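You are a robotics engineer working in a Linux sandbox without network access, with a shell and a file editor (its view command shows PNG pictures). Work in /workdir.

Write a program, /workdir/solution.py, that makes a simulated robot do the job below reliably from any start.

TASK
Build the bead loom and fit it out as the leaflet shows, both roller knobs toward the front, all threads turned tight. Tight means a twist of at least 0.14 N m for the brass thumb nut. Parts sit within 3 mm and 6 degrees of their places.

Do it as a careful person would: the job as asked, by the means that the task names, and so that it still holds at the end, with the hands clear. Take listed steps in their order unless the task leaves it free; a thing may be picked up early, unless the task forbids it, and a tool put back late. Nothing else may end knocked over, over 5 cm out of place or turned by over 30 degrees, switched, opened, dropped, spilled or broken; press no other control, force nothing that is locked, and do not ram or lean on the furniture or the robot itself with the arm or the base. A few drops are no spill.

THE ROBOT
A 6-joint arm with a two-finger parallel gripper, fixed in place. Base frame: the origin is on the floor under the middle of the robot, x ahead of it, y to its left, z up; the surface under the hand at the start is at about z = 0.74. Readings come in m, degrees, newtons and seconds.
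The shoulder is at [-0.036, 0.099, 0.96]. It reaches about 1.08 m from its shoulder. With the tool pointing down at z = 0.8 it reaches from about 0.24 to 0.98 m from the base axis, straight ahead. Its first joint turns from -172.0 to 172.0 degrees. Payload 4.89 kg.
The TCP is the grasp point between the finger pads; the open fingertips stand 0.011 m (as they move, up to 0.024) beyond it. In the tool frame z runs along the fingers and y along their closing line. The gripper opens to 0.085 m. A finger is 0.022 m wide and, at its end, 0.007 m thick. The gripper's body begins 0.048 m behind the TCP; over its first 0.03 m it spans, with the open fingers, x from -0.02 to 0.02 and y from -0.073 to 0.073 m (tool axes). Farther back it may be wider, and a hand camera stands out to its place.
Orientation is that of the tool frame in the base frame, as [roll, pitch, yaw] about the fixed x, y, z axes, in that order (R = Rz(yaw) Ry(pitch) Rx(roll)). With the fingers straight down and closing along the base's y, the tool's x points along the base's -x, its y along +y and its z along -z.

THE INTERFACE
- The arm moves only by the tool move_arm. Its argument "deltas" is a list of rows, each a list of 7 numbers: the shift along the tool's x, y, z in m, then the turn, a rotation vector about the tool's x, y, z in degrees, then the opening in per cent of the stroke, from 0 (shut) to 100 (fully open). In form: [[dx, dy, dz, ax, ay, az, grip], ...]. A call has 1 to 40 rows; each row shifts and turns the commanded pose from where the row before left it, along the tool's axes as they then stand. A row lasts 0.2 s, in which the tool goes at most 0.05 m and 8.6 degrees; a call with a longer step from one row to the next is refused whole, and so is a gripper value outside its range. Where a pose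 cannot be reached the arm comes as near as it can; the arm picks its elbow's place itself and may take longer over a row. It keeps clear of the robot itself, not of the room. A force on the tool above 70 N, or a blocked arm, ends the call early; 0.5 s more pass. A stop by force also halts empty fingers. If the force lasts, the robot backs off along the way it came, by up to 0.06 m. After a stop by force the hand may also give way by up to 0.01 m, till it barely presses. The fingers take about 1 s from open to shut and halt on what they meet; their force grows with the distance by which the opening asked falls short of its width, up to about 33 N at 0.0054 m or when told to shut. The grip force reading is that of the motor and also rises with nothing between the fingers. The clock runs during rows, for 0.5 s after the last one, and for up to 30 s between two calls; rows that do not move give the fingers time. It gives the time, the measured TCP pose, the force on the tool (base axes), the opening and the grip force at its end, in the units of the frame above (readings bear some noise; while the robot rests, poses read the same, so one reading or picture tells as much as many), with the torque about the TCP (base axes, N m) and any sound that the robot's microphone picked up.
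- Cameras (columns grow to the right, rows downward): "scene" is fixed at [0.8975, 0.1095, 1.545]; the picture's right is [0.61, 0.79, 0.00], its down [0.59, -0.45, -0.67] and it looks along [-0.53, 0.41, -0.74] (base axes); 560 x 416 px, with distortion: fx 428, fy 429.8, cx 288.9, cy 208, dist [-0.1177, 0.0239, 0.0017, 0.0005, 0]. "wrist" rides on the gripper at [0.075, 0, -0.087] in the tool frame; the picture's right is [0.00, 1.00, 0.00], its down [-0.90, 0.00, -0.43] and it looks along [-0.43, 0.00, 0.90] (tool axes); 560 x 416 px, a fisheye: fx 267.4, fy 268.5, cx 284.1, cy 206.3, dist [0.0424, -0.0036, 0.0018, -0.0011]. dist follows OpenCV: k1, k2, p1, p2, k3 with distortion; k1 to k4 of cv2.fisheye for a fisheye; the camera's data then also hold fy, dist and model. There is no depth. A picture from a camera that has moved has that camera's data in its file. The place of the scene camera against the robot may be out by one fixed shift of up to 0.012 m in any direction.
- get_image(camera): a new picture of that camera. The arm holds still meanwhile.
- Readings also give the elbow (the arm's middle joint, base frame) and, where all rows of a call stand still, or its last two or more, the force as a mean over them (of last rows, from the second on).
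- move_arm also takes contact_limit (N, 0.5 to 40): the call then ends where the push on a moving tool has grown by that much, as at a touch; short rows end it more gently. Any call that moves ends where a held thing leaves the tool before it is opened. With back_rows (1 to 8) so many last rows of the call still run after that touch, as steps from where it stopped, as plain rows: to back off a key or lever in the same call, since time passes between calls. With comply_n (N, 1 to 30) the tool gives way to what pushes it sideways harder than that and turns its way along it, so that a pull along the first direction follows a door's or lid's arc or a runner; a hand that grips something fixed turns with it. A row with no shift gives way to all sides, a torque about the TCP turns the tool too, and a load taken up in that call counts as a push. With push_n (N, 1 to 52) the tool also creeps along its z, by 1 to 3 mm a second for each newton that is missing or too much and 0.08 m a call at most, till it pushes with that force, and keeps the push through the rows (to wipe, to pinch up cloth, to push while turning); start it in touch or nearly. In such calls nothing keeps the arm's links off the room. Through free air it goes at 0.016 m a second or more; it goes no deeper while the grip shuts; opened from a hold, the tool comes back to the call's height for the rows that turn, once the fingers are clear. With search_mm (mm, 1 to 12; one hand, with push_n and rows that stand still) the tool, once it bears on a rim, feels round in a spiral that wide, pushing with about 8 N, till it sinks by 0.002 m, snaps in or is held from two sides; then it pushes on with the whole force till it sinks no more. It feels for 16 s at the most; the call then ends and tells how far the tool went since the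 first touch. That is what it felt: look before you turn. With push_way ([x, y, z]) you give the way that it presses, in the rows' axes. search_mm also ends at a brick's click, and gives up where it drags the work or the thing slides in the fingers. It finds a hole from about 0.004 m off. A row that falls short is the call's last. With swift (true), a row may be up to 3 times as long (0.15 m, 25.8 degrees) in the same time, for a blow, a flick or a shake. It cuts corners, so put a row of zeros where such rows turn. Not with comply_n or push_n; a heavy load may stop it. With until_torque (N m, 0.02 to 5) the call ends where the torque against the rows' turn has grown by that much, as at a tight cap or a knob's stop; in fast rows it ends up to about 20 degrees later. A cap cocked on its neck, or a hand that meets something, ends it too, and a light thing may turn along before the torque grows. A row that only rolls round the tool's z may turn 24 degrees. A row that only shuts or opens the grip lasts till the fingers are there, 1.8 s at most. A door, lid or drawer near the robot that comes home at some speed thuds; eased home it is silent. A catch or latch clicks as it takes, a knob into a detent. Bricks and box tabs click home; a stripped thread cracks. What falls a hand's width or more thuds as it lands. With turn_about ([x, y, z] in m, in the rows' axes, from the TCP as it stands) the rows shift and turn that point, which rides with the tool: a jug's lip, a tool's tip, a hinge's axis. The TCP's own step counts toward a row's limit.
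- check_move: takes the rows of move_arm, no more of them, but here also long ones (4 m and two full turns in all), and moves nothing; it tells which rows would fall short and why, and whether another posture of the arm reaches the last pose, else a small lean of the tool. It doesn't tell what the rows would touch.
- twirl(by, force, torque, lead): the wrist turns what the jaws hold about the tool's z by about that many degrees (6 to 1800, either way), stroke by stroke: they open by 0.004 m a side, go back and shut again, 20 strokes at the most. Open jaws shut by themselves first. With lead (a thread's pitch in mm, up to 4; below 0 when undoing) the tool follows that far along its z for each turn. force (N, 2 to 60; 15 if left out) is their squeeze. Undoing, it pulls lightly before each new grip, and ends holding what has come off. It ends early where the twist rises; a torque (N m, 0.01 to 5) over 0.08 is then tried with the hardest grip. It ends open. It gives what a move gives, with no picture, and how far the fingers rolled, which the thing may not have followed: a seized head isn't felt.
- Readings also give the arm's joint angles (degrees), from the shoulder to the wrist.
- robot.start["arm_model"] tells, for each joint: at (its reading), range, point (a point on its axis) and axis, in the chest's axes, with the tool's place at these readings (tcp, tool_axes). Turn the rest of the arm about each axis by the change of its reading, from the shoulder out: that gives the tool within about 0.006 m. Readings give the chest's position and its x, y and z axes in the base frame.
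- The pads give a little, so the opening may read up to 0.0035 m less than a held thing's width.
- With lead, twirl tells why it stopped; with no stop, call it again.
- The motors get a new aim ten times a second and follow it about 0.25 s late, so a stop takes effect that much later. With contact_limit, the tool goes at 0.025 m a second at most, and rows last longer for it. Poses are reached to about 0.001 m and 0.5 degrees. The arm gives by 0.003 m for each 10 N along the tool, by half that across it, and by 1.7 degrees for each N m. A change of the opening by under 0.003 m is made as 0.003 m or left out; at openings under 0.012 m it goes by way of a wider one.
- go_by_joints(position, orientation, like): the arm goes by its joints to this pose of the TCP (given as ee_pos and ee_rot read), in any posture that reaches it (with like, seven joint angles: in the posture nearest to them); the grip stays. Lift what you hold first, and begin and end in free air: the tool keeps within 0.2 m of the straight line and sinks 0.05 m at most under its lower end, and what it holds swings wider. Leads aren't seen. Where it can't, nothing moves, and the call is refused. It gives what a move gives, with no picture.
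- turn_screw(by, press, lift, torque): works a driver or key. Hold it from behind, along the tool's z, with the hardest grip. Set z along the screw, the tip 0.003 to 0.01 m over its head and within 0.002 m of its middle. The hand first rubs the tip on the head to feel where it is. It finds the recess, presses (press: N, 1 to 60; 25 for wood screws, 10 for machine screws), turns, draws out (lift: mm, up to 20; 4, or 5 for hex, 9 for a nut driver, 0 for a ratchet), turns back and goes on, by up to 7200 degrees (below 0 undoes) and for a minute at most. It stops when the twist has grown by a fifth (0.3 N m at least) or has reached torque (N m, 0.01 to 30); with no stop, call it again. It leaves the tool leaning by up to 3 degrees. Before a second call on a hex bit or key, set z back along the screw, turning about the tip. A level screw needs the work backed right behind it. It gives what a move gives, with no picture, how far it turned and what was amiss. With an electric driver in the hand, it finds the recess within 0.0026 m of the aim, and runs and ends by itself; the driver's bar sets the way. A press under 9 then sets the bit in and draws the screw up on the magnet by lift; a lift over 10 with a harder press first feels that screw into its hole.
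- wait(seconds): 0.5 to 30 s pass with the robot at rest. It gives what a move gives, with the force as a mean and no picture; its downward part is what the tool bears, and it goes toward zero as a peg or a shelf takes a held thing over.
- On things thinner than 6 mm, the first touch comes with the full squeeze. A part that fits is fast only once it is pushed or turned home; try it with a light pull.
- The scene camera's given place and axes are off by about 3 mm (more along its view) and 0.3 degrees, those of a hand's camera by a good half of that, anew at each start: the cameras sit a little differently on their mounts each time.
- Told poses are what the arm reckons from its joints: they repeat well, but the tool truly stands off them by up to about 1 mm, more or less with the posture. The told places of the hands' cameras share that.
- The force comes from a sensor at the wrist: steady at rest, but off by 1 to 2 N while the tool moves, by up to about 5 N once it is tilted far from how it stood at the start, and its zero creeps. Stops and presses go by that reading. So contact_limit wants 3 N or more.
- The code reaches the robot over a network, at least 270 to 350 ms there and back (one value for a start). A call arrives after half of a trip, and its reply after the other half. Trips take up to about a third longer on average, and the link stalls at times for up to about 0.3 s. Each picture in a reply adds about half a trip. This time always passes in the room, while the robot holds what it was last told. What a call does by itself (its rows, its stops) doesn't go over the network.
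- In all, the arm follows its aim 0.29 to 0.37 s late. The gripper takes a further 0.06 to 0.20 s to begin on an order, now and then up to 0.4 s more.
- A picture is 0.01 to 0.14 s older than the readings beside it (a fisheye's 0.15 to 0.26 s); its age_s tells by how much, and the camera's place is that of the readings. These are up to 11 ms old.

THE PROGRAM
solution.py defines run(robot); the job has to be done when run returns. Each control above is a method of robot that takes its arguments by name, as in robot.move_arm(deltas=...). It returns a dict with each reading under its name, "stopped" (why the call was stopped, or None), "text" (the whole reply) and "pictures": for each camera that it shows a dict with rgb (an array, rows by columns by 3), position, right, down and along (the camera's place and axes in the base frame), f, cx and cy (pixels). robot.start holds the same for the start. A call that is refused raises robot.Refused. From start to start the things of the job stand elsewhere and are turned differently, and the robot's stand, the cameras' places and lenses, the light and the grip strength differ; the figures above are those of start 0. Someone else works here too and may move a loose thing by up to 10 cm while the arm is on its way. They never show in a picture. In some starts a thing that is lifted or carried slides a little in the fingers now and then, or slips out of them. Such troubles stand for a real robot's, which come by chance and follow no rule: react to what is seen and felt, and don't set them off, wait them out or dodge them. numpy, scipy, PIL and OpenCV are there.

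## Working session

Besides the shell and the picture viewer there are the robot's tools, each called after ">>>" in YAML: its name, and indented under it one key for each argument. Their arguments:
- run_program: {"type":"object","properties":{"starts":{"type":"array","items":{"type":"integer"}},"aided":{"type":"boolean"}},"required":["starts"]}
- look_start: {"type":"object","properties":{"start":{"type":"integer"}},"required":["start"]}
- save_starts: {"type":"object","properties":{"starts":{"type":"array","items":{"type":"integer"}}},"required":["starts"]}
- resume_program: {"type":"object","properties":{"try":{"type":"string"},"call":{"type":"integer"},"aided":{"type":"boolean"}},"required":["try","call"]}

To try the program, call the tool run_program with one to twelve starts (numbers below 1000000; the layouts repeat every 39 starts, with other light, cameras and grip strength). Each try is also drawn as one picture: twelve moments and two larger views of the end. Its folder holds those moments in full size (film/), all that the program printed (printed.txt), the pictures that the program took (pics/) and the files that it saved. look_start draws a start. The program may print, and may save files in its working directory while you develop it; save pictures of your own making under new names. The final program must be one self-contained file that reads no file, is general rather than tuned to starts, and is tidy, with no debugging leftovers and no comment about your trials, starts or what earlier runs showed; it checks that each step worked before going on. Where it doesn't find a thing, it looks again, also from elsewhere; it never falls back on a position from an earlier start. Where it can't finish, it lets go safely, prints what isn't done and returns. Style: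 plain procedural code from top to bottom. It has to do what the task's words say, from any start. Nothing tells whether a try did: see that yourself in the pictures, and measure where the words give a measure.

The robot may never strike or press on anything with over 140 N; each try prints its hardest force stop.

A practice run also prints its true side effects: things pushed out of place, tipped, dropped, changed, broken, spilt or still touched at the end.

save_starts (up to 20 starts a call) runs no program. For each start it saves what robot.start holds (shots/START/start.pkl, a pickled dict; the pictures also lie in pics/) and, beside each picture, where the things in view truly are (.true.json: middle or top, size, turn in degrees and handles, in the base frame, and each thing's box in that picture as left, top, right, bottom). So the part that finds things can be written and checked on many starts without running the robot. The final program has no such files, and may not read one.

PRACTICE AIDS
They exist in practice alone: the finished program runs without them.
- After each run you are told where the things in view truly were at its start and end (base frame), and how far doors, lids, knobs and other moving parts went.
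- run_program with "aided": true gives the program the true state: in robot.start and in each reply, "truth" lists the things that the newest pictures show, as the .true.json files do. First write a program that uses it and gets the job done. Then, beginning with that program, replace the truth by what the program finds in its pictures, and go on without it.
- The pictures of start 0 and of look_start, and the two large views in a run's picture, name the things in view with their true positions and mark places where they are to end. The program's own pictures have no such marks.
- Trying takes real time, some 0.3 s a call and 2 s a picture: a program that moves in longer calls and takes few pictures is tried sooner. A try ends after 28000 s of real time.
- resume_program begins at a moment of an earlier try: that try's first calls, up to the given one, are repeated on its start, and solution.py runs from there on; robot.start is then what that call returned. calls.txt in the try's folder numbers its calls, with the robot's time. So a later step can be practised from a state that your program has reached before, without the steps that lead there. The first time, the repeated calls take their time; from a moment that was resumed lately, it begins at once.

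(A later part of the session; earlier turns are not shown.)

```bash
cd /workdir && cat src/kin.py src/mot.py src/look.py
```

```text
# ---------------------------------------------------------------- the arm's kinematics

# Against the first joint's angle: the least angle of the second at which the elbow clears the mast.
ELBOW_CLEAR = [0, 40, 75, 90, 110, 120], [-25, -16, -12, -7, 0, 12]

arm = Record(grip=100, held=None)


def learn_arm(start):
    """Take the joint axes of the arm, in the base frame, from the start's reading."""
    spec = start["arm_model"]
    chest = pose(start["chest position"], np.transpose(start["chest axes"]))
    arm.used = [i for i, (low, high) in enumerate(spec["range"]) if high > low]
    arm.home = np.radians(spec["at"])[arm.used]
    arm.limits = np.radians(spec["range"])[arm.used]
    arm.pivots = carry(chest, np.array(spec["point"])[arm.used])
    arm.axes = unit(np.array(spec["axis"])[arm.used] @ chest[:3, :3].T)
    arm.tool = chest @ pose(spec["tcp"], Rotation.from_matrix(np.transpose(spec["tool_axes"])).as_matrix())


def forward(joints):
    """The tool's pose, and a point and the direction of each joint's axis."""
    turns = Rotation.from_rotvec(arm.axes * (joints - arm.home)[:, None]).as_matrix()
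    T, pivots, axes = np.eye(4), [], []
    for R, pivot, axis in zip(turns, arm.pivots, arm.axes):
        pivots.append(carry(T, pivot))
        axes.append(T[:3, :3] @ axis)
        T = T @ pose(pivot - R @ pivot, R)
    return T @ arm.tool, np.array(pivots), np.array(axes)


def outward(T):
    """The level direction from the arm's first axis to a pose."""
    return unit((T[:3, 3] - arm.pivots[0]) * [1, 1, 0])


def joints_for(goal):
    """Joint angles for a tool pose in the start's posture, or None if it is out of easy reach."""
    wrist = goal @ shift(z=-(arm.tool[:3, 3] - arm.pivots[4]) @ arm.tool[:3, 2])
    if not 0.25 < np.linalg.norm(wrist[:3, 3] - arm.pivots[0]) < 0.93:
        return None
    joints = arm.home.copy()
    joints[0] += np.radians(bearing(outward(wrist)) - bearing(outward(arm.tool)))
    twist = forward(joints)[0][:3, :3].T @ goal[:3, :3]
    joints[5] += np.arctan2(twist[1, 0] - twist[0, 1], twist[0, 0] + twist[1, 1])
    for _ in range(20):
        T, pivots, axes = forward(joints)
        error = difference(T, goal)
        if np.abs(error).max() < 5e-4:
            joints[5] = (joints[5] + np.pi) % (2 * np.pi) - np.pi
            spare = np.minimum(joints - arm.limits[:, 0], arm.limits[:, 1] - joints)
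            easy = np.all(np.degrees(spare) > [5, 5, 12, 5, 5, 5]) and np.sin(joints[4]) > 0.4
            easy &= np.degrees(joints[1]) > np.interp(np.degrees(joints[0]), *ELBOW_CLEAR)
            easy &= np.linalg.norm((goal[:3, 3] - arm.pivots[0])[:2]) > 0.275
            return joints if easy else None
        J = np.hstack([np.cross(axes, T[:3, 3] - pivots), axes])
        step = np.linalg.solve(J @ J.T + 1e-5 * np.eye(6), J @ error)
        joints += step * min(1, 0.5 / np.abs(step).max())
    return None


def upright(x, y, z, facing):
    """The tool pointing down, its camera looking toward the bearing `facing`."""
    return shift(x, y, z) @ turn(Z, facing) @ turn(Y, 180)


# ---------------------------------------------------------------- keeping clear

BOX = np.array(list(itertools.product((0, 1), repeat=3)))
LOW, CRUISE, HIGH = 0.825, 0.93, 1.14


def ground(points, boards=BOARDS, margin=MM):
    """The height of the table, or of the board on it, under each point."""
    heights = np.full(points.shape[:-1], TABLE)
    for thing in world.things:
        if thing.name in boards:
            board = SHAPES[thing.name].solids[0]
            over = np.all(np.abs(carry(inverse(thing.pose), points)[..., :2]) < board.half[:2] + margin, -1)
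            heights = np.maximum(heights, over * (thing.pose[2, 3] + board.at[2] + board.half[2]))
    return heights


def obstacles(without=None):
    """Points on all that is known to stand on the table."""
    points = [world.tall]
    for thing in world.things:
        if thing is not without and thing is not arm.held:
            shape = SHAPES[thing.name]
            if thing.name != "tray":
                points.append(carry(thing.pose, shape.points))
    return np.vstack(points)


def room(T, blocks, points, over_ground=True):
    """How far blocks, riding on the pose T, stay from the points and the ground (0.02 at most)."""
    corners = carry(T, (blocks[:, :1] + BOX * (blocks[:, 1:] - blocks[:, :1])).reshape(-1, 3))
    near = np.all((points > corners.min(0) - 0.02) & (points < corners.max(0) + 0.02), 1)
    local = carry(inverse(T), points[near])
    least = min(0.02, np.min(corners[:, 2] - ground(corners))) if over_ground else 0.02
    for low, high in blocks:
        least = min(least, np.maximum(low - local, local - high).max(1).min(initial=1))
    return least


def hand_room(T, gap, points):
    return min(room(T, hand_blocks(gap), points), room(T, WRIST_BLOCKS, points) - 0.005)


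def posture(T):
    """Joint angles for a tool pose if the arm's links clear table, walls and leaflet there, else None."""
    joints = joints_for(T)
    if joints is None:
        return None
    pivots = forward(joints)[1]
    wrist = carry(T, -0.24 * Z)
    links = np.vstack([np.linspace(a, b, 6) for a, b in zip(pivots[2:5], [*pivots[3:5], wrist])])
    if links[:, 2].min() < TABLE + 0.14 or cdist(links, world.tall).min(initial=1) < 0.08:
        return None
    if T[2, 2] > -0.95 and cv2.pointPolygonTest(world.fence, tuple(wrist[:2]), True) < -0.13:
        return None
    return joints


def within_reach(T):
    """The pose, shifted toward the middle of the arm's reach as far as is needed; or None."""
    way = outward(T) * np.sign(0.6 - np.linalg.norm(T[:2, 3]))
    for step in np.arange(0, 0.2, 0.02):
        if posture(pose(step * way) @ T) is not None:
            return pose(step * way) @ T
    return None


def between(A, B, pace, degrees):
    """Even steps from A to B, with B but without A."""
    step = difference(A, B)
    n = int(max(np.linalg.norm(step[:3]) / pace, np.degrees(np.linalg.norm(step[3:])) / degrees)) + 1
    return [nudged(A, step * k / n) for k in range(1, n + 1)]


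def crossing(A, B, bow):
    """Poses from A to B that turn as the joints would, on a straight line or bowed like their arc."""
    first, last = joints_for(A), joints_for(B)
    if first is None or last is None:
        return [B]
    poses = []
    for t in np.linspace(0, 1, int(np.abs(last - first).max() / 0.3) + 2)[1:-1]:
        T, straight = forward(first + t * (last - first))[0], A[:3, 3] + t * (B[:3, 3] - A[:3, 3])
        poses.append(pose(straight + bow * (T[:3, 3] - straight) * [1, 1, 0], T[:3, :3]))
    return poses + [B]


def passable(path, points, gap):
    """Whether the arm can follow these poses without touching anything, the last stretch with this opening."""
    joints = arm.joints
    for A, B in zip([arm.pose] + path, path):
        bodies = [(np.eye(4), np.vstack([hand_blocks(gap if B is path[-1] else arm.gap), WRIST_BLOCKS]))]
        if arm.held:
            load = SHAPES[arm.held.name].points
            bodies.append((arm.hold, np.array([(load.min(0), load.max(0))])))
        for T in between(A, B, 0.03, 20):
            before, joints = joints, posture(T)
            if joints is None or abs(joints[5] - before[5]) > 2:
                return False
            at_end = min(np.linalg.norm(T[:2, 3] - end[:2, 3]) for end in (arm.pose, path[-1])) < 0.003
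            if min(room(T @ frame, blocks, points) for frame, blocks in bodies) < (0.001 if at_end else 0.012):
                return False
    return hand_room(path[-2], gap, points) > MM


def route(goal, gap):
    """Poses that lead to the goal through free air, with a load no higher than need be; or None."""
    points, heights = obstacles(), [CRUISE, 0.89, 1.0, 1.1]
    if arm.held:
        hang = max(T[2, 3] - carry(T @ arm.hold, SHAPES[arm.held.name].edges)[:, 2].min() for T in (arm.pose, goal))
        heights = [LOW + max(hang, 0.025), LOW + 0.035 + max(hang, 0.025)] + heights
    elif min(arm.pose[2, 3], goal[2, 3]) > 0.84:
        heights = [0] + heights
    for height in heights:
        A, B = (within_reach(raised(T, max(0, height - T[2, 3]))) for T in (arm.pose, goal))
        if A is not None and B is not None:
            for bow in (0.5, 0, 1, -0.5):
                path = [A] + crossing(A, B, bow) + [goal]
                if passable(path, points, gap):
                    return path
    return None


# ---------------------------------------------------------------- moving

def note(reply, aim=None):
    """Take over the readings of a reply; `aim` is the commanded pose, unless the robot has set it anew."""
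    arm.pose = pose(reply["ee_pos"], Rotation.from_euler("xyz", reply["ee_rot"], degrees=True).as_matrix())
    arm.aim = arm.pose if aim is None or reply["stopped"] else aim
    arm.joints = np.radians(reply["joint angles"])[arm.used]
    arm.gap = reply["finger_gap"]
    arm.time, arm.reply = reply["time"], {k: v for k, v in reply.items() if k != "pictures"}  # dev
    log("   HEARD", reply["heard"]) if reply.get("heard") else None  # dev
    return reply


def row(A, B):
    """The row that takes the tool from A to B."""
    step = difference(np.eye(4), inverse(A) @ B)
    return [*step[:3].tolist(), *np.degrees(step[3:]).tolist(), float(arm.grip)]


def move(*path, pace=0.045, **options):
    """Go through these poses on straight lines, at one pace (m a row) or one each; give the last reply."""
    poses = [arm.aim]
    for goal, length in zip(path, np.broadcast_to(pace, len(path))):
        poses += between(poses[-1], goal, length, 8)
    for first in range(0, len(poses) - 1, 40):
        part = poses[first:first + 41]
        reply = note(arm.robot.move_arm(deltas=[row(A, B) for A, B in zip(part, part[1:])], **options), part[-1])
        if reply["stopped"]:
            log("   stopped:", reply["stopped"], reply["contact_force"]) if "as much as was asked" not in reply["stopped"] else None  # dev
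            break
    return reply


def travel(goal, gap=None):
    """Go to a pose through free air; the fingers take the given opening before they come down."""
    path = route(goal, gap or arm.gap)
    if path is None:
        raise Setback("there is no free way for the arm")
    if gap and abs(gap - arm.grip * STROKE / 100) > MM:
        reply, arm.grip = move(*path[:-1]), 100 * gap / STROKE
        reply = reply if reply["stopped"] else move(arm.aim, goal)
    else:
        reply = move(*path)
    error = difference(goal, arm.pose)
    if not reply["stopped"] and 1 < max(np.linalg.norm(error[:3]) / 0.0018, np.linalg.norm(error[3:]) / 0.015) < 10:
        log("   off aim", error * 1e3)  # dev
        arm.aim = arm.pose
        reply = move(goal)
    if reply["stopped"] or distance(arm.pose, goal) > 0.005:
        log("   short:", reply["text"][:200], goal[:3, 3], np.degrees(joints_for(goal)))  # dev
        raise Setback(f"the arm did not arrive ({reply['stopped']})")


def stand(rows=1):
    """Rows that don't move the tool."""
    return note(arm.robot.move_arm(deltas=[row(arm.aim, arm.aim)] * rows), arm.aim)


def set_jaws(gap):
    """Open or shut the fingers where they are."""
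    arm.grip = min(100, 100 * gap / STROKE)
    stand()


# ---------------------------------------------------------------- looking round

def snap():
    """A view from where the hand is; its pose is also the finest reading of the tool's."""
    view = as_view(arm.robot.get_image(camera="wrist")["pictures"]["wrist"], arm.gap)
    arm.pose = view.tool
    record(view)  # dev
    return view


def look_from(tools):
    """Views from those of these tool poses that the arm can get to, the nearest first."""
    views, left = [], [(T, joints_for(T)) for T in tools if T is not None]
    while left:
        efforts = [np.linalg.norm((joints - arm.joints) * [3, 3, 3, 1, 1, 1]) for _, joints in left]
        try:
            travel(left.pop(int(np.argmin(efforts)))[0], STROKE)
            views.append(snap())
        except Setback as setback:
            print("A view was left out:", setback)
    return views


def look_round(place, height, count):
    """Views from evenly spread sides, with the hand over a place."""
    first = bearing(outward(pose(place))) + 90 / count
    return look_from([within_reach(upright(*place[:2], height, first + 360 * k / count)) for k in range(count)])


def look_over(places, height, times):
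    """Views from this height that show each of the places (x, y, z) so often, from different sides."""
    step = max(0.03, np.ptp(places[:, :2], axis=0).max() / 16)
    spots = lattice((places.min(0) + places.max(0)) / 2, np.ptp(places[:, :2], axis=0).max() / 2 + 0.24, step)
    spots = spots[cdist(spots, places[:, :2]).min(1) < 0.24]
    tools = np.array([upright(0, 0, height, facing) for facing in range(0, 360, 30)])
    tools = np.vstack([shift(*spot) @ tools for spot in spots])
    leaning = [nudged(T, np.r_[0, 0, 0, 0.4 * np.cross(outward(T), Z)]) for T in tools if 0.9 < np.hypot(*T[:2, 3]) < 1.1]
    tools = np.vstack([tools, np.reshape(leaning, (-1, 4, 4))])
    eyes = tools @ MOUNT
    rays = places - eyes[:, None, :3, 3]
    local = unit(rays @ eyes[:, :3, :3])
    worth = in_sight(world.sample_view, carry(world.sample_view.pose, local)) * local[..., 2] * unit(rays)[..., 2] ** 2
    rays, wanted, chosen, points = unit(rays), np.full(len(places), 0.55 * times), [], obstacles()
    gains = np.minimum(worth, wanted).sum(1)
    while gains.max() > 0.02 * len(places) * min(1, 100 / len(places)):
        best = gains.argmax()
        if posture(tools[best]) is None or hand_room(tools[best], STROKE, points) < 0.015:
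            gains[best] = worth[best] = 0
            continue
        chosen.append(tools[best])
        wanted = np.maximum(wanted - np.minimum(worth[best], 0.6), 0)
        apart = np.linalg.norm(rays - rays[best], axis=2) / 0.6
        worth = worth * np.where(worth[best] > 0, np.minimum(apart, 1), 1)
        gains = np.minimum(worth, wanted).sum(1)
    return look_from(chosen)


def raised_points(views):
    """Points well above the table, from features that two of the views share."""
    sift, features, points = cv2.SIFT_create(contrastThreshold=0.02), [], []
    for view in views:
        pixels = overhead_pixels(view)
        grey = np.clip(sample(view.image[..., 1], pixels), 0, 255).astype(np.uint8)
        keys, codes = sift.detectAndCompute(grey, cv2.erode(sample(view.free, pixels), np.ones((9, 9))))
        rays = unit(np.c_[(np.array([k.pt for k in keys]) - CANVAS / 2) / CANVAS_FOCUS, -np.ones(len(keys))])
        features.append((view.pose[:3, 3], rays, codes))
    for (p, rays_p, codes_p), (q, rays_q, codes_q) in itertools.combinations(features, 2):
        for match, second in cv2.BFMatcher().knnMatch(codes_p, codes_q, k=2):
            a, b = rays_p[match.queryIdx], rays_q[match.trainIdx]
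            if match.distance < 0.8 * second.distance and angle(a, b) > 4:
                s, t, miss = np.linalg.solve(np.c_[a, -b, unit(np.cross(a, b))], q - p)
                if abs(miss) < 0.003 and TABLE + 0.025 < (p + s * a)[2] < 1.1:
                    points.append(p + s * a)
    points = np.reshape(points, (-1, 3))
    return points[np.sum(cdist(points, points) < 0.03, 1) > 4]


def leaflet_sheet(points):
    """Points all over the standing A3 leaflet, with a margin, given some of its features; or None."""
    points = points[points[:, 2] > TABLE + 0.05]
    best = points[:0]
    for a, b, c in np.random.default_rng(0).choice(points, (500, 3)) if len(points) else []:
        normal = unit(np.cross(b - a, c - a))
        on = points[np.abs((points - a) @ normal) < 0.006]
        if 0.1 < abs(normal[2]) < 0.8 and len(on) > len(best):
            best = on
    if len(best) < 25 or np.ptp(best[:, 2]) < 0.08:
        return None
    middle = best.mean(0)
    normal = np.linalg.svd(best - middle, full_matrices=False)[2][2]
    normal *= np.sign(normal[2])
    along = unit(np.cross(Z, normal))
    up = np.cross(normal, along)
    left, right = np.percentile((best - middle) @ along, [1, 99])
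    foot = middle + up * (TABLE - middle[2]) / up[2] + 0.008 * normal
    return np.array([foot + u * along + v * up for v in np.arange(0, 0.32, 0.012)
                     for u in np.arange(min(left, right - 0.42) - 0.01, max(right, left + 0.42) + 0.02, 0.012)])


def find_bed():
    """Find the bed from high up, first where the hand is and then from elsewhere."""
    views = []
    for place in [arm.pose[:3, 3]] + [carry(turn(Z, b), 0.6 * X) for b in (40, -20, 90, -60)]:
        views += look_round(place, HIGH, 3)
        world.sample_view = views[0]
        for bed in search("bed", views, lattice(0 * X, 1.0, 0.008), 2, []):
            calibrate([bed], views)
            bed = examine("bed", bed.pose, views, [])
            log("bed", round(bed.score, 2), bed.pose[:3, 3])  # dev
            if bed.score > 0.45:
                return bed, views
            remount(np.eye(4), views)
    raise Setback("the bed was not found")


def outline_table():
    """Mark what is surely table top, and what is surely free of walls."""
    corners = np.vstack([carry(t.pose, SHAPES[t.name].edges) for t in world.things if t.name in BOARDS])
    world.table = cv2.convexHull(corners[:, :2].astype(np.float32))
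    world.fence = cv2.convexHull(np.vstack([corners, 0 * X])[:, :2].astype(np.float32))


def survey_table():
    """Find bed, trays and leaflet, and learn how the camera sits on the hand."""
    bed, views = find_bed()
    world.things, world.bed, place = [bed], bed, bed.pose[:3, 3]
    for away in (0.0, 0.12, -0.12):
        views += look_round(place + away * outward(bed.pose), HIGH, 6)
        bed.pose = search("bed", views[-6:], lattice(place, 0.12, 0.008), 1, [])[0].pose
        calibrate([bed], views[-6:])
        remount(world.mount_error, views)
        trays = [t for t in search("tray", views, lattice(place, 0.55, 0.008), 2, [bed]) if t.score > 0.25]
        raised = raised_points(views)
        sheet = leaflet_sheet(raised)
        log("trays", [round(t.score, 2) for t in trays], "raised", len(raised), sheet is None or len(sheet))  # dev
        if len(trays) == 2 and sheet is not None:
            break
    else:
        raise Setback("the trays or the leaflet were not found")
    world.things += trays
    world.tall = sheet
    world.raised = raised  # dev
    outline_table()
    near = look_round(bed.pose[:3, 3], 0.91, 5)
    calibrate([bed], views[-6:] + near)
    bed.pose = examine("bed", bed.pose, near, []).pose
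    log("mount", difference(np.eye(4), world.mount_error) * 1e3, bed.pose[:3, 3], bearing(bed.pose[:3, 0]))  # dev
    return near


def work_area(margin, step):
    """Places on the table within a margin of the bed and the trays, short of the leaflet."""
    places = lattice(world.bed.pose[:3, 3], 0.6 + margin, step)
    spots = np.c_[places, np.full(len(places), TABLE + 0.015)]
    boards = [depth_outside(SHAPES[t.name].solids[0], carry(inverse(t.pose), spots))
              for t in world.things if t.name in BOARDS]
    spots = spots[np.min(boards, 0) < margin]
    return spots[cKDTree(world.tall[:, :2]).query(spots[:, :2])[0] > 0.012]
```

```bash
cd /workdir && cat src/grip.py src/plan.py src/track.py
```

```text
# ---------------------------------------------------------------- planning grasps

def pinch(closing, width, across, at=(0, 0, 0)):
    """Two opposite faces of a part: a frame between them with y across, their distance and half sizes."""
    return pose(np.array(at) * MM) @ swing(Y, closing), width * MM, np.array(across) * MM / 2


def round_pinches(width, length, middle=0):
    return [(shift(z=middle * MM) @ turn(Z, a), width * MM, np.array([4, length]) * MM / 2) for a in range(0, 180, 15)]


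PINCHES = {
    "cheek": [pinch(Y, 18, (57, 63)), pinch(X, 57, (18, 63)), pinch(Z, 63, (57, 18))],
    "bridge": [pinch(X, 20, (64, 12), (-16.5, 0, 0)), pinch(Z, 12, (20, 64), (-16.5, 0, 0))]
              + [pinch(Y, 17.5, (32, 12), (10, y, 0)) for y in (-42.25, 42.25)]
              + [pinch(X, 53, (17.5, 12), (0, y, 0)) for y in (-42.25, 42.25)],
    "comb": [pinch(X, 6, (48, 22)), pinch(Y, 48, (6, 22)), pinch(Z, 22, (6, 48))],
    "roller": round_pinches(24, 54, -5),
    "tin": round_pinches(45.5, 26),
    "needle case": round_pinches(14.5, 60),
    "red spool": round_pinches(26, 36),
    "blue spool": round_pinches(26, 36),
    "nut": round_pinches(22, 10, 2),
}
PAD = np.array([(x, 0, -z) for x in np.arange(-10.5, 11) for z in np.arange(0.5, 26)]) * MM
PAD_WORTH = np.minimum(np.minimum(0.011 - np.abs(PAD[:, 0]), -PAD[:, 2]) / 0.003, 1)
OFFSETS = np.array([0, -4, 4, -8, 8, -12, 12, -18, 18]) * MM
TIP_SPARE, RELEASE, APPROACH, HOVER, MOST_LEAN = 0.0015, 0.004, 0.04, 0.008, 68


def grasps(thing, goal, place):
    """Ways to grip a thing where it lies and hold it at a goal; in a seat (`place`) the tool stands straight.

    Each is (merit, the tool's pose in the thing's axes, the width gripped); the best come first.
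    """
    found, depths, straight = [], np.arange(0.003, 0.0245, 0.0005), place is not None
    floor = carry(goal, SHAPES[thing.name].points)[:, 2].min() + (place.sunk if straight else 0)
    for (frame, width, half), pitch, side in itertools.product(PINCHES[thing.name], range(0, 360, 15), (0, 180)):
        A = frame @ turn(Y, pitch) @ turn(Z, side)
        here, there = thing.pose @ A, goal @ A
        leans = np.array([angle(here[:3, 2], -Z), angle(there[:3, 2], -Z)])
        if leans.max() > MOST_LEAN or abs(here[2, 1]) > 0.45 or abs(there[2, 1]) > 0.3:
            continue
        if straight and (leans[1] > 2 or width > 0.046):
            continue
        to_face = inverse(frame) @ A
        entry = np.abs(to_face[[0, 2], 2]) @ half
        tip = np.array([(x, y * (width / 2 + d), 0) for x in (-0.011, 0.011) for y in (-1, 1) for d in (0, 0.012)])
        for offset in OFFSETS[np.abs(OFFSETS) < (half[0] / 3 if straight else 1)]:
            tips = np.c_[0 * depths + offset, 0 * depths, depths - entry]
            corners = carry(here, tips[:, None] + tip)
            spare = np.minimum(corners[..., 2] - ground(corners), carry(there, tips[:, None] + tip)[..., 2] - floor)
            for end in tips[np.cumprod(spare.min(1) > (TIP_SPARE if straight else TIP_SPARE / 2)) > 0][::-4][:5]:
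                pad = carry(to_face, PAD + end)
                touch = PAD_WORTH * np.all(np.abs(pad[:, [0, 2]]) < half, 1)
                if touch.sum() > 6:
                    lever = np.linalg.norm(carry(frame, touch @ pad / touch.sum())[:2])
                    merit = np.log(min(touch.sum(), 300)) - lever / 0.025 - width / 0.1 - np.sum((leans / 60) ** 2) \
                        - 3 * abs(here[2, 1]) - 3 * abs(there[2, 1]) - abs(offset) / 0.1
                    found.append((merit, A @ pose(end - fingertip(width) * Z), width))
    return sorted(found, key=lambda f: -f[0])


def backed_off(T, length):
    """A tool pose drawn back as nearly upward as the fingers can slide along what they straddle."""
    return pose(length * unit(Z - T[2, 1] * T[:3, 1])) @ T


def room_to_work(T, width, slack, rise, points):
    """The hand's room at a pose, open and shut, if the arm can reach it from above; else none."""
    joints = posture(T) if hand_room(T, width, points[:0]) > TIP_SPARE / 3 else None
    above = None if joints is None else posture(backed_off(T, rise))
    if above is None or abs(joints[5] - above[5]) > 1:
        return -1
    stages = [(T, width)] + [(backed_off(T, length), width + 2 * slack) for length in (0, 0.02)]
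    beside = min(room(P, hand_blocks(gap), points, False) for P, gap in stages)
    return min(beside, room(T, WRIST_BLOCKS, points) - 0.005)


def slides_off(name, P, grasp, width, slack):
    """Whether the hand fits round a part at the pose P, and can be drawn off it without touching it."""
    body = carry(P, SHAPES[name].points)
    stages = [(0, width + 0.004)] + [(length, width + 2 * slack) for length in (0.015, 0.03, 0.045, 0.06, 0.08)]
    return all(room(backed_off(P @ grasp, length), hand_blocks(gap), body, False) > MM for length, gap in stages)


def plan_transfer(thing, goals, place=None, sequel=None):
    """The best way to take a thing to one of these goals, which differ only in place and heading.

    place: the seat that the goals are in, if any.
    sequel: a test that the thing must pass once it is at the goal.
    """
    points, rise = obstacles(thing), max(APPROACH, place.ledges[0] + HOVER if place else 0)
    best, failures, verdicts = None, 0, {}
    for merit, grasp, width in grasps(thing, goals[0], place) if goals else []:
        if best and merit < best.merit + 0.05 or failures > 25 or time.process_time() > world.deadline:
            break
        T = thing.pose @ grasp
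        merit -= 1.5 * sum(distance(T, P) < 0.01 and abs(T[:3, 1] @ P[:3, 1]) > 0.95 for P in world.failed_grips)
        options = [(merit - cost - max(0, 0.005 - space) / 0.004, slack) for slack, cost in ((0.007, 0), (0.004, 0.25))
                   for space in [room_to_work(T, width, slack, APPROACH, points)] if space > 0.0015]
        merit, slack = max(options, default=(0, 0))
        if not slack or not all(slides_off(thing.name, P, grasp, width, slack) for P in (thing.pose, goals[0])):
            continue
        failures += 1
        for rank, goal in enumerate(goals):
            if best and merit - 0.002 * rank < best.merit + 0.05 or time.process_time() > world.deadline:
                break
            space = room_to_work(goal @ grasp, width, RELEASE, rise, points) if verdicts.get(rank, True) else 0
            total = merit - 0.002 * rank - max(0, 0.005 - space) / 0.004
            if space > 0.0015 and (not best or total > best.merit):
                if rank not in verdicts:
                    verdicts[rank] = not sequel or supposing(thing, goal, sequel)
                if verdicts[rank]:
                    best = Record(merit=total, grasp=grasp, width=width, slack=slack, goal=goal)
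    return best


def supposing(thing, T, test):
    """The outcome of a test on a thing, supposing that it lay at this pose."""
    actual, thing.pose = thing.pose, T
    outcome = bool(test(thing))
    thing.pose = actual
    return outcome


def resting_places(thing, up):
    """Poses, with this axis up, on free and level places of the table or a tray; the handiest first."""
    T = swing(up, Z)
    body = carry(T, SHAPES[thing.name].edges)
    spots = work_area(0.12, 0.012)
    spots = spots[[cv2.pointPolygonTest(world.table, tuple(s[:2]), True) > 0.015 for s in spots]]
    spots = spots[cdist(spots[:, :2], world.failed_spots).min(1, initial=1) > 0.08]
    spots[:, 2] = ground(spots)
    points = obstacles(thing)
    tree = cKDTree(points[points[:, 2] > TABLE + 0.0095, :2])
    reach = np.linalg.norm(spots[:, :2] - arm.pivots[0][:2], axis=1)
    merit = np.minimum(tree.query(spots[:, :2])[0], 0.08) - 0.3 * np.maximum(np.abs(reach - 0.56) - 0.12, 0) \
        - 0.02 * np.linalg.norm(spots - thing.pose[:3, 3], axis=1)
    chosen, goals = [], []
    for spot in spots[np.argsort(-merit)]:
        if len(chosen) < 8 and spot[2] < TABLE + 0.012 and all(np.linalg.norm(spot - s) > 0.035 for s in chosen):
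            count = len(goals)
            for heading in range(0, 360, 20):
                P = pose(spot - body[:, 2].min() * Z) @ turn(Z, heading)
                rim = carry(P, body[::3] + 0.007 * unit(body[::3] * [1, 1, 0]))
                if np.all(np.abs(ground(rim) - spot[2]) < MM) and tree.query(rim[:, :2])[0].min() > 0.006:
                    goals.append(P @ T)
            chosen += [spot] * (len(goals) > count)
    return goals


def plan_set_down(thing, ups, sequel=None):
    """The best way to put a thing on a free place with one of these axes up, the first if it can be."""
    for up in ups:
        plan = plan_transfer(thing, resting_places(thing, up), sequel=sequel)
        if plan:
            return plan
    return None


# ---------------------------------------------------------------- the leaflet's steps

POCKET, RECESS, HOLE, SLOT, PEG, ROD, ROD_SHOULDER = 5, 6, 13, 7, 24, 82, 51
THREAD, THREAD_TURN, TIGHT, JUST_TIGHT = 0.0063, 2160, 0.2, 0.16
CHEEK_TOP = 63 - POCKET
BRIDGE_TOP = CHEEK_TOP + 12
OUTWARD = {1: np.eye(4), -1: turn(Z, 180)}
KNOB_FRONT = pose(axes=np.transpose([Z, X, Y]))
AXLE_REST, CHEEK_BORE = np.array([13, 0, 19.3]) * MM, -16 * MM * X


def seat(name, at, ledges, sunk=0, axes=np.eye(4), hosts=()):
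    """A part's place in the bed's axes (mm).

    ledges: how far above its place the part may catch on the loom, the highest first.
    sunk: how much of its foot the fingers have to leave free.
    """
    return Record(name=name, local=pose(np.array(at) * MM) @ axes, ledges=np.array(ledges) * MM, sunk=sunk * MM,
                  hosts=hosts, part=None, done=False)


FITTINGS = [seat("tin", (0, -25, 13 - RECESS), [RECESS], RECESS), seat("needle case", (46, 44, 30 - HOLE), [HOLE], HOLE),
            seat("blue spool", (0, 44, 18), [PEG]), seat("red spool", (-46, 44, 18), [PEG])]
CHEEKS = {(x, y): seat("cheek", (108 * x, 42 * y, CHEEK_TOP - 31.5), np.add([ROD, ROD_SHOULDER, 0], POCKET), POCKET, OUTWARD[x])
          for x, y in CORNERS}
ROLLERS = [seat("roller", (121 * x, 0, CHEEK_TOP - 12), [24, 15], 0, KNOB_FRONT, [CHEEKS[x, -1], CHEEKS[x, 1]])
           for x in OUTWARD]
BRIDGES = {x: seat("bridge", (108.5 * x, 0, CHEEK_TOP + 6), [ROD - CHEEK_TOP], 0, OUTWARD[x]) for x in OUTWARD}
NUTS = [seat("nut", (92 * x, 42 * y, BRIDGE_TOP + 7), [ROD - BRIDGE_TOP], 2.5) for x, y in CORNERS]
COMBS = [seat("comb", (92 * x, 0, BRIDGE_TOP + 11 - SLOT), [SLOT], SLOT + 1, OUTWARD[x], [BRIDGES[x]]) for x in OUTWARD]
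SEATS = [*FITTINGS, *CHEEKS.values(), *ROLLERS, *BRIDGES.values(), *NUTS, *COMBS]


def seat_pose(place):
    """Where a part is to sit, going by the bed or by the parts that take it."""
    T = world.bed.pose @ place.local
    if place.name == "roller":
        front, back = (carry(host.part.pose, AXLE_REST) for host in place.hosts)
        return pose([*(front + back)[:2] / 2, T[2, 3]], swing(T[:3, 2], (back - front) * [1, 1, 0])[:3, :3] @ T[:3, :3])
    if place.name == "comb":
        return place.hosts[0].part.pose @ inverse(place.hosts[0].local) @ place.local
    return T


def sits(place, T, tolerance):
    """Whether a part at this pose is in its seat; a nut may stand anywhere on its thread."""
    error = inverse(world.bed.pose @ place.local) @ T
    if place.name == "nut" and not place.done:
        error[2, 3] -= np.clip(error[2, 3], 0, THREAD)
    heading = {"cheek": error[:3, 0], "bridge": error[:3, 0], "comb": np.abs(error[:3, 0])}.get(place.name, X)
    return np.linalg.norm(error[:3, 3]) < tolerance and max(angle(error[:3, 2], Z), angle(heading, X)) < 5.5


def upright_axis(name):
    return X if name == "roller" else Z


def tilt(thing):
    return angle(thing.pose[:3, :3] @ upright_axis(thing.name), Z)


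def plan_seating(thing, place):
    """The best way to take a thing straight to its seat, if it stands upright."""
    if tilt(thing) > (25 if thing.name == "bridge" else 5):
        return None
    step = {"cheek": 360, "bridge": 360, "roller": 360, "comb": 180}.get(thing.name, 30)
    goals = [seat_pose(place) @ turn(Z, heading) for heading in range(0, 360, step)]
    return plan_transfer(thing, goals, place)


def plan_righting(thing, place):
    """The best way to set a thing down upright, so that it can be seated from there."""
    if tilt(thing) > 2 * MOST_LEAN:
        return None
    return plan_set_down(thing, [upright_axis(thing.name)], lambda t: plan_seating(t, place))


def lying_axes(thing):
    """The axes that could point up if a thing were put down about as it lies; the nearest first."""
    axes = [X, -X, Y, -Y, Z, -Z]
    if thing.name == "roller":
        axes = [X]
    elif SHAPES[thing.name].solids[0].round:
        flanks = range(0, 360, 30 if abs(thing.pose[2, 2]) > 0.7 else 360)
        axes = [turn(Z, a)[:3, 0] for a in flanks] + [Z, -Z]
    handy = (Z - 0.05 * outward(thing.pose)) @ thing.pose[:3, :3]
    return sorted(axes, key=lambda axis: -handy @ axis)[:-1] or axes


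def plan_turning(thing, place):
    """The best way to put a thing down so that it can be set upright from there."""
    return plan_set_down(thing, lying_axes(thing), lambda t: plan_righting(t, place))


def plan_fetching(thing, place):
    """The best way to bring a thing, as it lies, to where it can be turned over."""
    return plan_set_down(thing, lying_axes(thing)[:1], lambda t: plan_turning(t, place))


# ---------------------------------------------------------------- keeping track of the parts

def seated_parts():
    return [place.part for place in SEATS if place.part]


def loose_parts(name=None):
    return [t for t in world.things if t.name in PARTS and name in (None, t.name) and t not in seated_parts()]


def besides(thing):
    return [t for t in world.things if t is not thing]


def missing():
    counts = {name: count - sum(t.name == name for t in world.things) for name, count in PARTS.items()}
    return {name: count for name, count in counts.items() if count}


def seek(views, places, effort):
    """Seek the missing parts at these places."""
    for name, count in missing().items():
        found = [t for t in search(name, views, places[:, :2], count, world.things, effort) if t.score > SURE]
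        log("found", name, *[f"{t.score:.2f} {t.pose[:3, 3]} {angle(t.pose[:3, 2], Z):.0f}" for t in found])  # dev
        world.things += found
        if name in HOLDERS and not any(t.name == HOLDERS[name] for t in world.things):
            world.things += [Record(name=HOLDERS[name], pose=t.pose) for t in found]


def take_stock(views):
    """Find the fixtures and the parts of the kit."""
    views += look_over(work_area(0.1, 0.04), 0.91, 3)
    places = work_area(0.11, 0.004)
    world.things += [t for t in search("comb block", views, places[:, :2], 1, world.things) if t.score > SURE]
    for effort in (1, 4):
        seek(views, places, effort)


def look_closely(thing):
    """Look at a part from near by and fit it anew; forget it if it is not there."""
    place = thing.pose[:3, 3]
    views = look_over(place + 0.015 * np.array([0 * X, X, -X, Y, -Y]), max(0.85, place[2] + 0.08), 4)
    world.things = besides(thing)
    tried = [polish(examine(thing.name, thing.pose, views, world.things), views, world.things)]
    tried += search(thing.name, views, lattice(place, 0.02, 0.002), 1, world.things, 2)
    best = max(tried, key=lambda t: t.score)
    log("close", thing.name, np.array([t.score for t in tried]), difference(thing.pose, best.pose)[:3] * 1e3, round(angle(best.pose[:3, 2], Z)))  # dev
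    if best.score < SURE:
        raise Setback(f"the {thing.name} is not where it was")
    best.studied = True
    world.things.append(best)


def review(place, radius, margin=0.11, effort=2):
    """Look over the work area round a place; fit the loose parts there anew and seek the missing ones."""
    coarse, fine = (spots[np.linalg.norm(spots[:, :2] - place[:2], axis=1) < radius]
                    for spots in (work_area(margin, min(0.04, radius / 5)), work_area(margin, 0.004)))
    if not len(coarse):
        return
    views = look_over(coarse, 0.91, 3 + effort // 4)
    for thing in loose_parts():
        if np.linalg.norm(thing.pose[:2, 3] - place[:2]) < radius:
            again = examine(thing.name, thing.pose, views, besides(thing))
            again = again if again.score > 0.9 * thing.score else polish(again, views, besides(thing))
            log("   refit", thing.name, round(again.score, 2), difference(thing.pose, again.pose)[:3] * 1e3) if again.score < 0.4 or distance(again.pose, thing.pose) > 0.002 else None  # dev
            if again.score < SURE:
                world.things.remove(thing)
            elif not thing.studied or distance(again.pose, thing.pose) > 0.0015:
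                vars(thing).update(vars(again))
    seek(views, fine, effort)


def shift_bed(T):
    """Take a new pose for the bed, with all that sits on it."""
    change = T @ inverse(world.bed.pose)
    for thing in [world.bed] + seated_parts():
        thing.pose = change @ thing.pose


def review_loom():
    """Find the bed anew; give the views of it."""
    bed = world.bed
    views = look_round(bed.pose[:3, 3], 0.96, 5)
    best = examine("bed", bed.pose, views, seated_parts())
    if best.score < 0.45:
        starts = guesses("bed", (Z, 180), views, lattice(bed.pose[:3, 3], 0.13, 0.006), 6, [])
        best = max([best] + [examine("bed", T, views, []) for T in starts], key=lambda t: t.score)
    log("review loom", round(best.score, 2), difference(bed.pose, best.pose) * 1e3)  # dev
    shift_bed(best.pose if best.pose[:3, 0] @ bed.pose[:3, 0] > 0 else best.pose @ turn(Z, 180))
    return views


def inspect_seat(place, views):
    """The part that the views show in this seat or caught above it, with its score."""
    others, goal, tried = besides(place.part), seat_pose(place), []
    for height in [0, *place.ledges, THREAD]:
        T = fit(place.name, raised(goal, height), views, others, np.array([0.003] * 3 + [0.05] * 3))
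        T = fit(place.name, best_twin(place.name, T, views, others), views, others, reaches=(3, 2, 1.5))
        score = support(place.name, T, views, others) * max(0, 1 - 4 * overlap(place.name, T, others))
        tried.append(Record(name=place.name, pose=tidied(place.name, T), score=score, studied=True, doubted=False))
    log("   seat", place.name, np.round([t.score for t in tried], 2), difference(goal, max(tried, key=lambda t: t.score).pose) * 1e3)  # dev
    return max(tried, key=lambda t: t.score * (1.1 if sits(place, t.pose, 0.003) else 1))


def review_seat(place, views):
    """See whether a seat's part has gone in, is caught above it, or is not there."""
    found = inspect_seat(place, views)
    world.things, place.part = besides(place.part), None
    if found.score > SURE and place.name in missing():
        world.things.append(found)
        place.part = found if sits(place, found.pose, 0.003) else None


def glimpse(thing, view, give, reaches=(6, 5, 4, 3, 2, 2, 1.5), frame=None, guess=None):
    """A thing's pose as one view refines it, and how well that view bears it out."""
    others = besides(thing)
    T = fit(thing.name, thing.pose if guess is None else guess, [view], others, np.array(give), reaches, frame)
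    return T, support(thing.name, T, [view], others)


def relocate(thing, view, give, spread):
    """Like glimpse, but if the view is in doubt also from poses some way off on the same level."""
    best, score = glimpse(thing, view, give)
    twist = min(2 * give[5], spread / max(0.05, SHAPES[thing.name].radius))
    for k in range(12 if score < 0.55 else 0):
        step = np.r_[(spread if k % 2 else spread / 2) * turn(Z, 30 * k)[:3, 0], 0, 0, twist * (k % 3 - 1)]
        T, other = glimpse(thing, view, give, guess=nudged(thing.pose, step))
        if other > 1.05 * score:
            best, score = T, other
    return best, score


def check_neighbours(view, thing):
    """Make sure that the loose parts round a thing are still where they were seen."""
    for other in loose_parts():
        if other is not thing and distance(other.pose, thing.pose) < 0.16:
            if len(visible_edges(other.name, other.pose, view, besides(other))[0]) > 40:
                score = glimpse(other, view, [0.001] * 3 + [0.03] * 3, NARROW)[1]
                log("   neighbour", other.name, round(score, 2)) if score < 0.25 else None  # dev
                if score < 0.1 and not other.doubted:
                    other.doubted = True
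                    raise Setback(f"a {other.name} near by has been moved")
```

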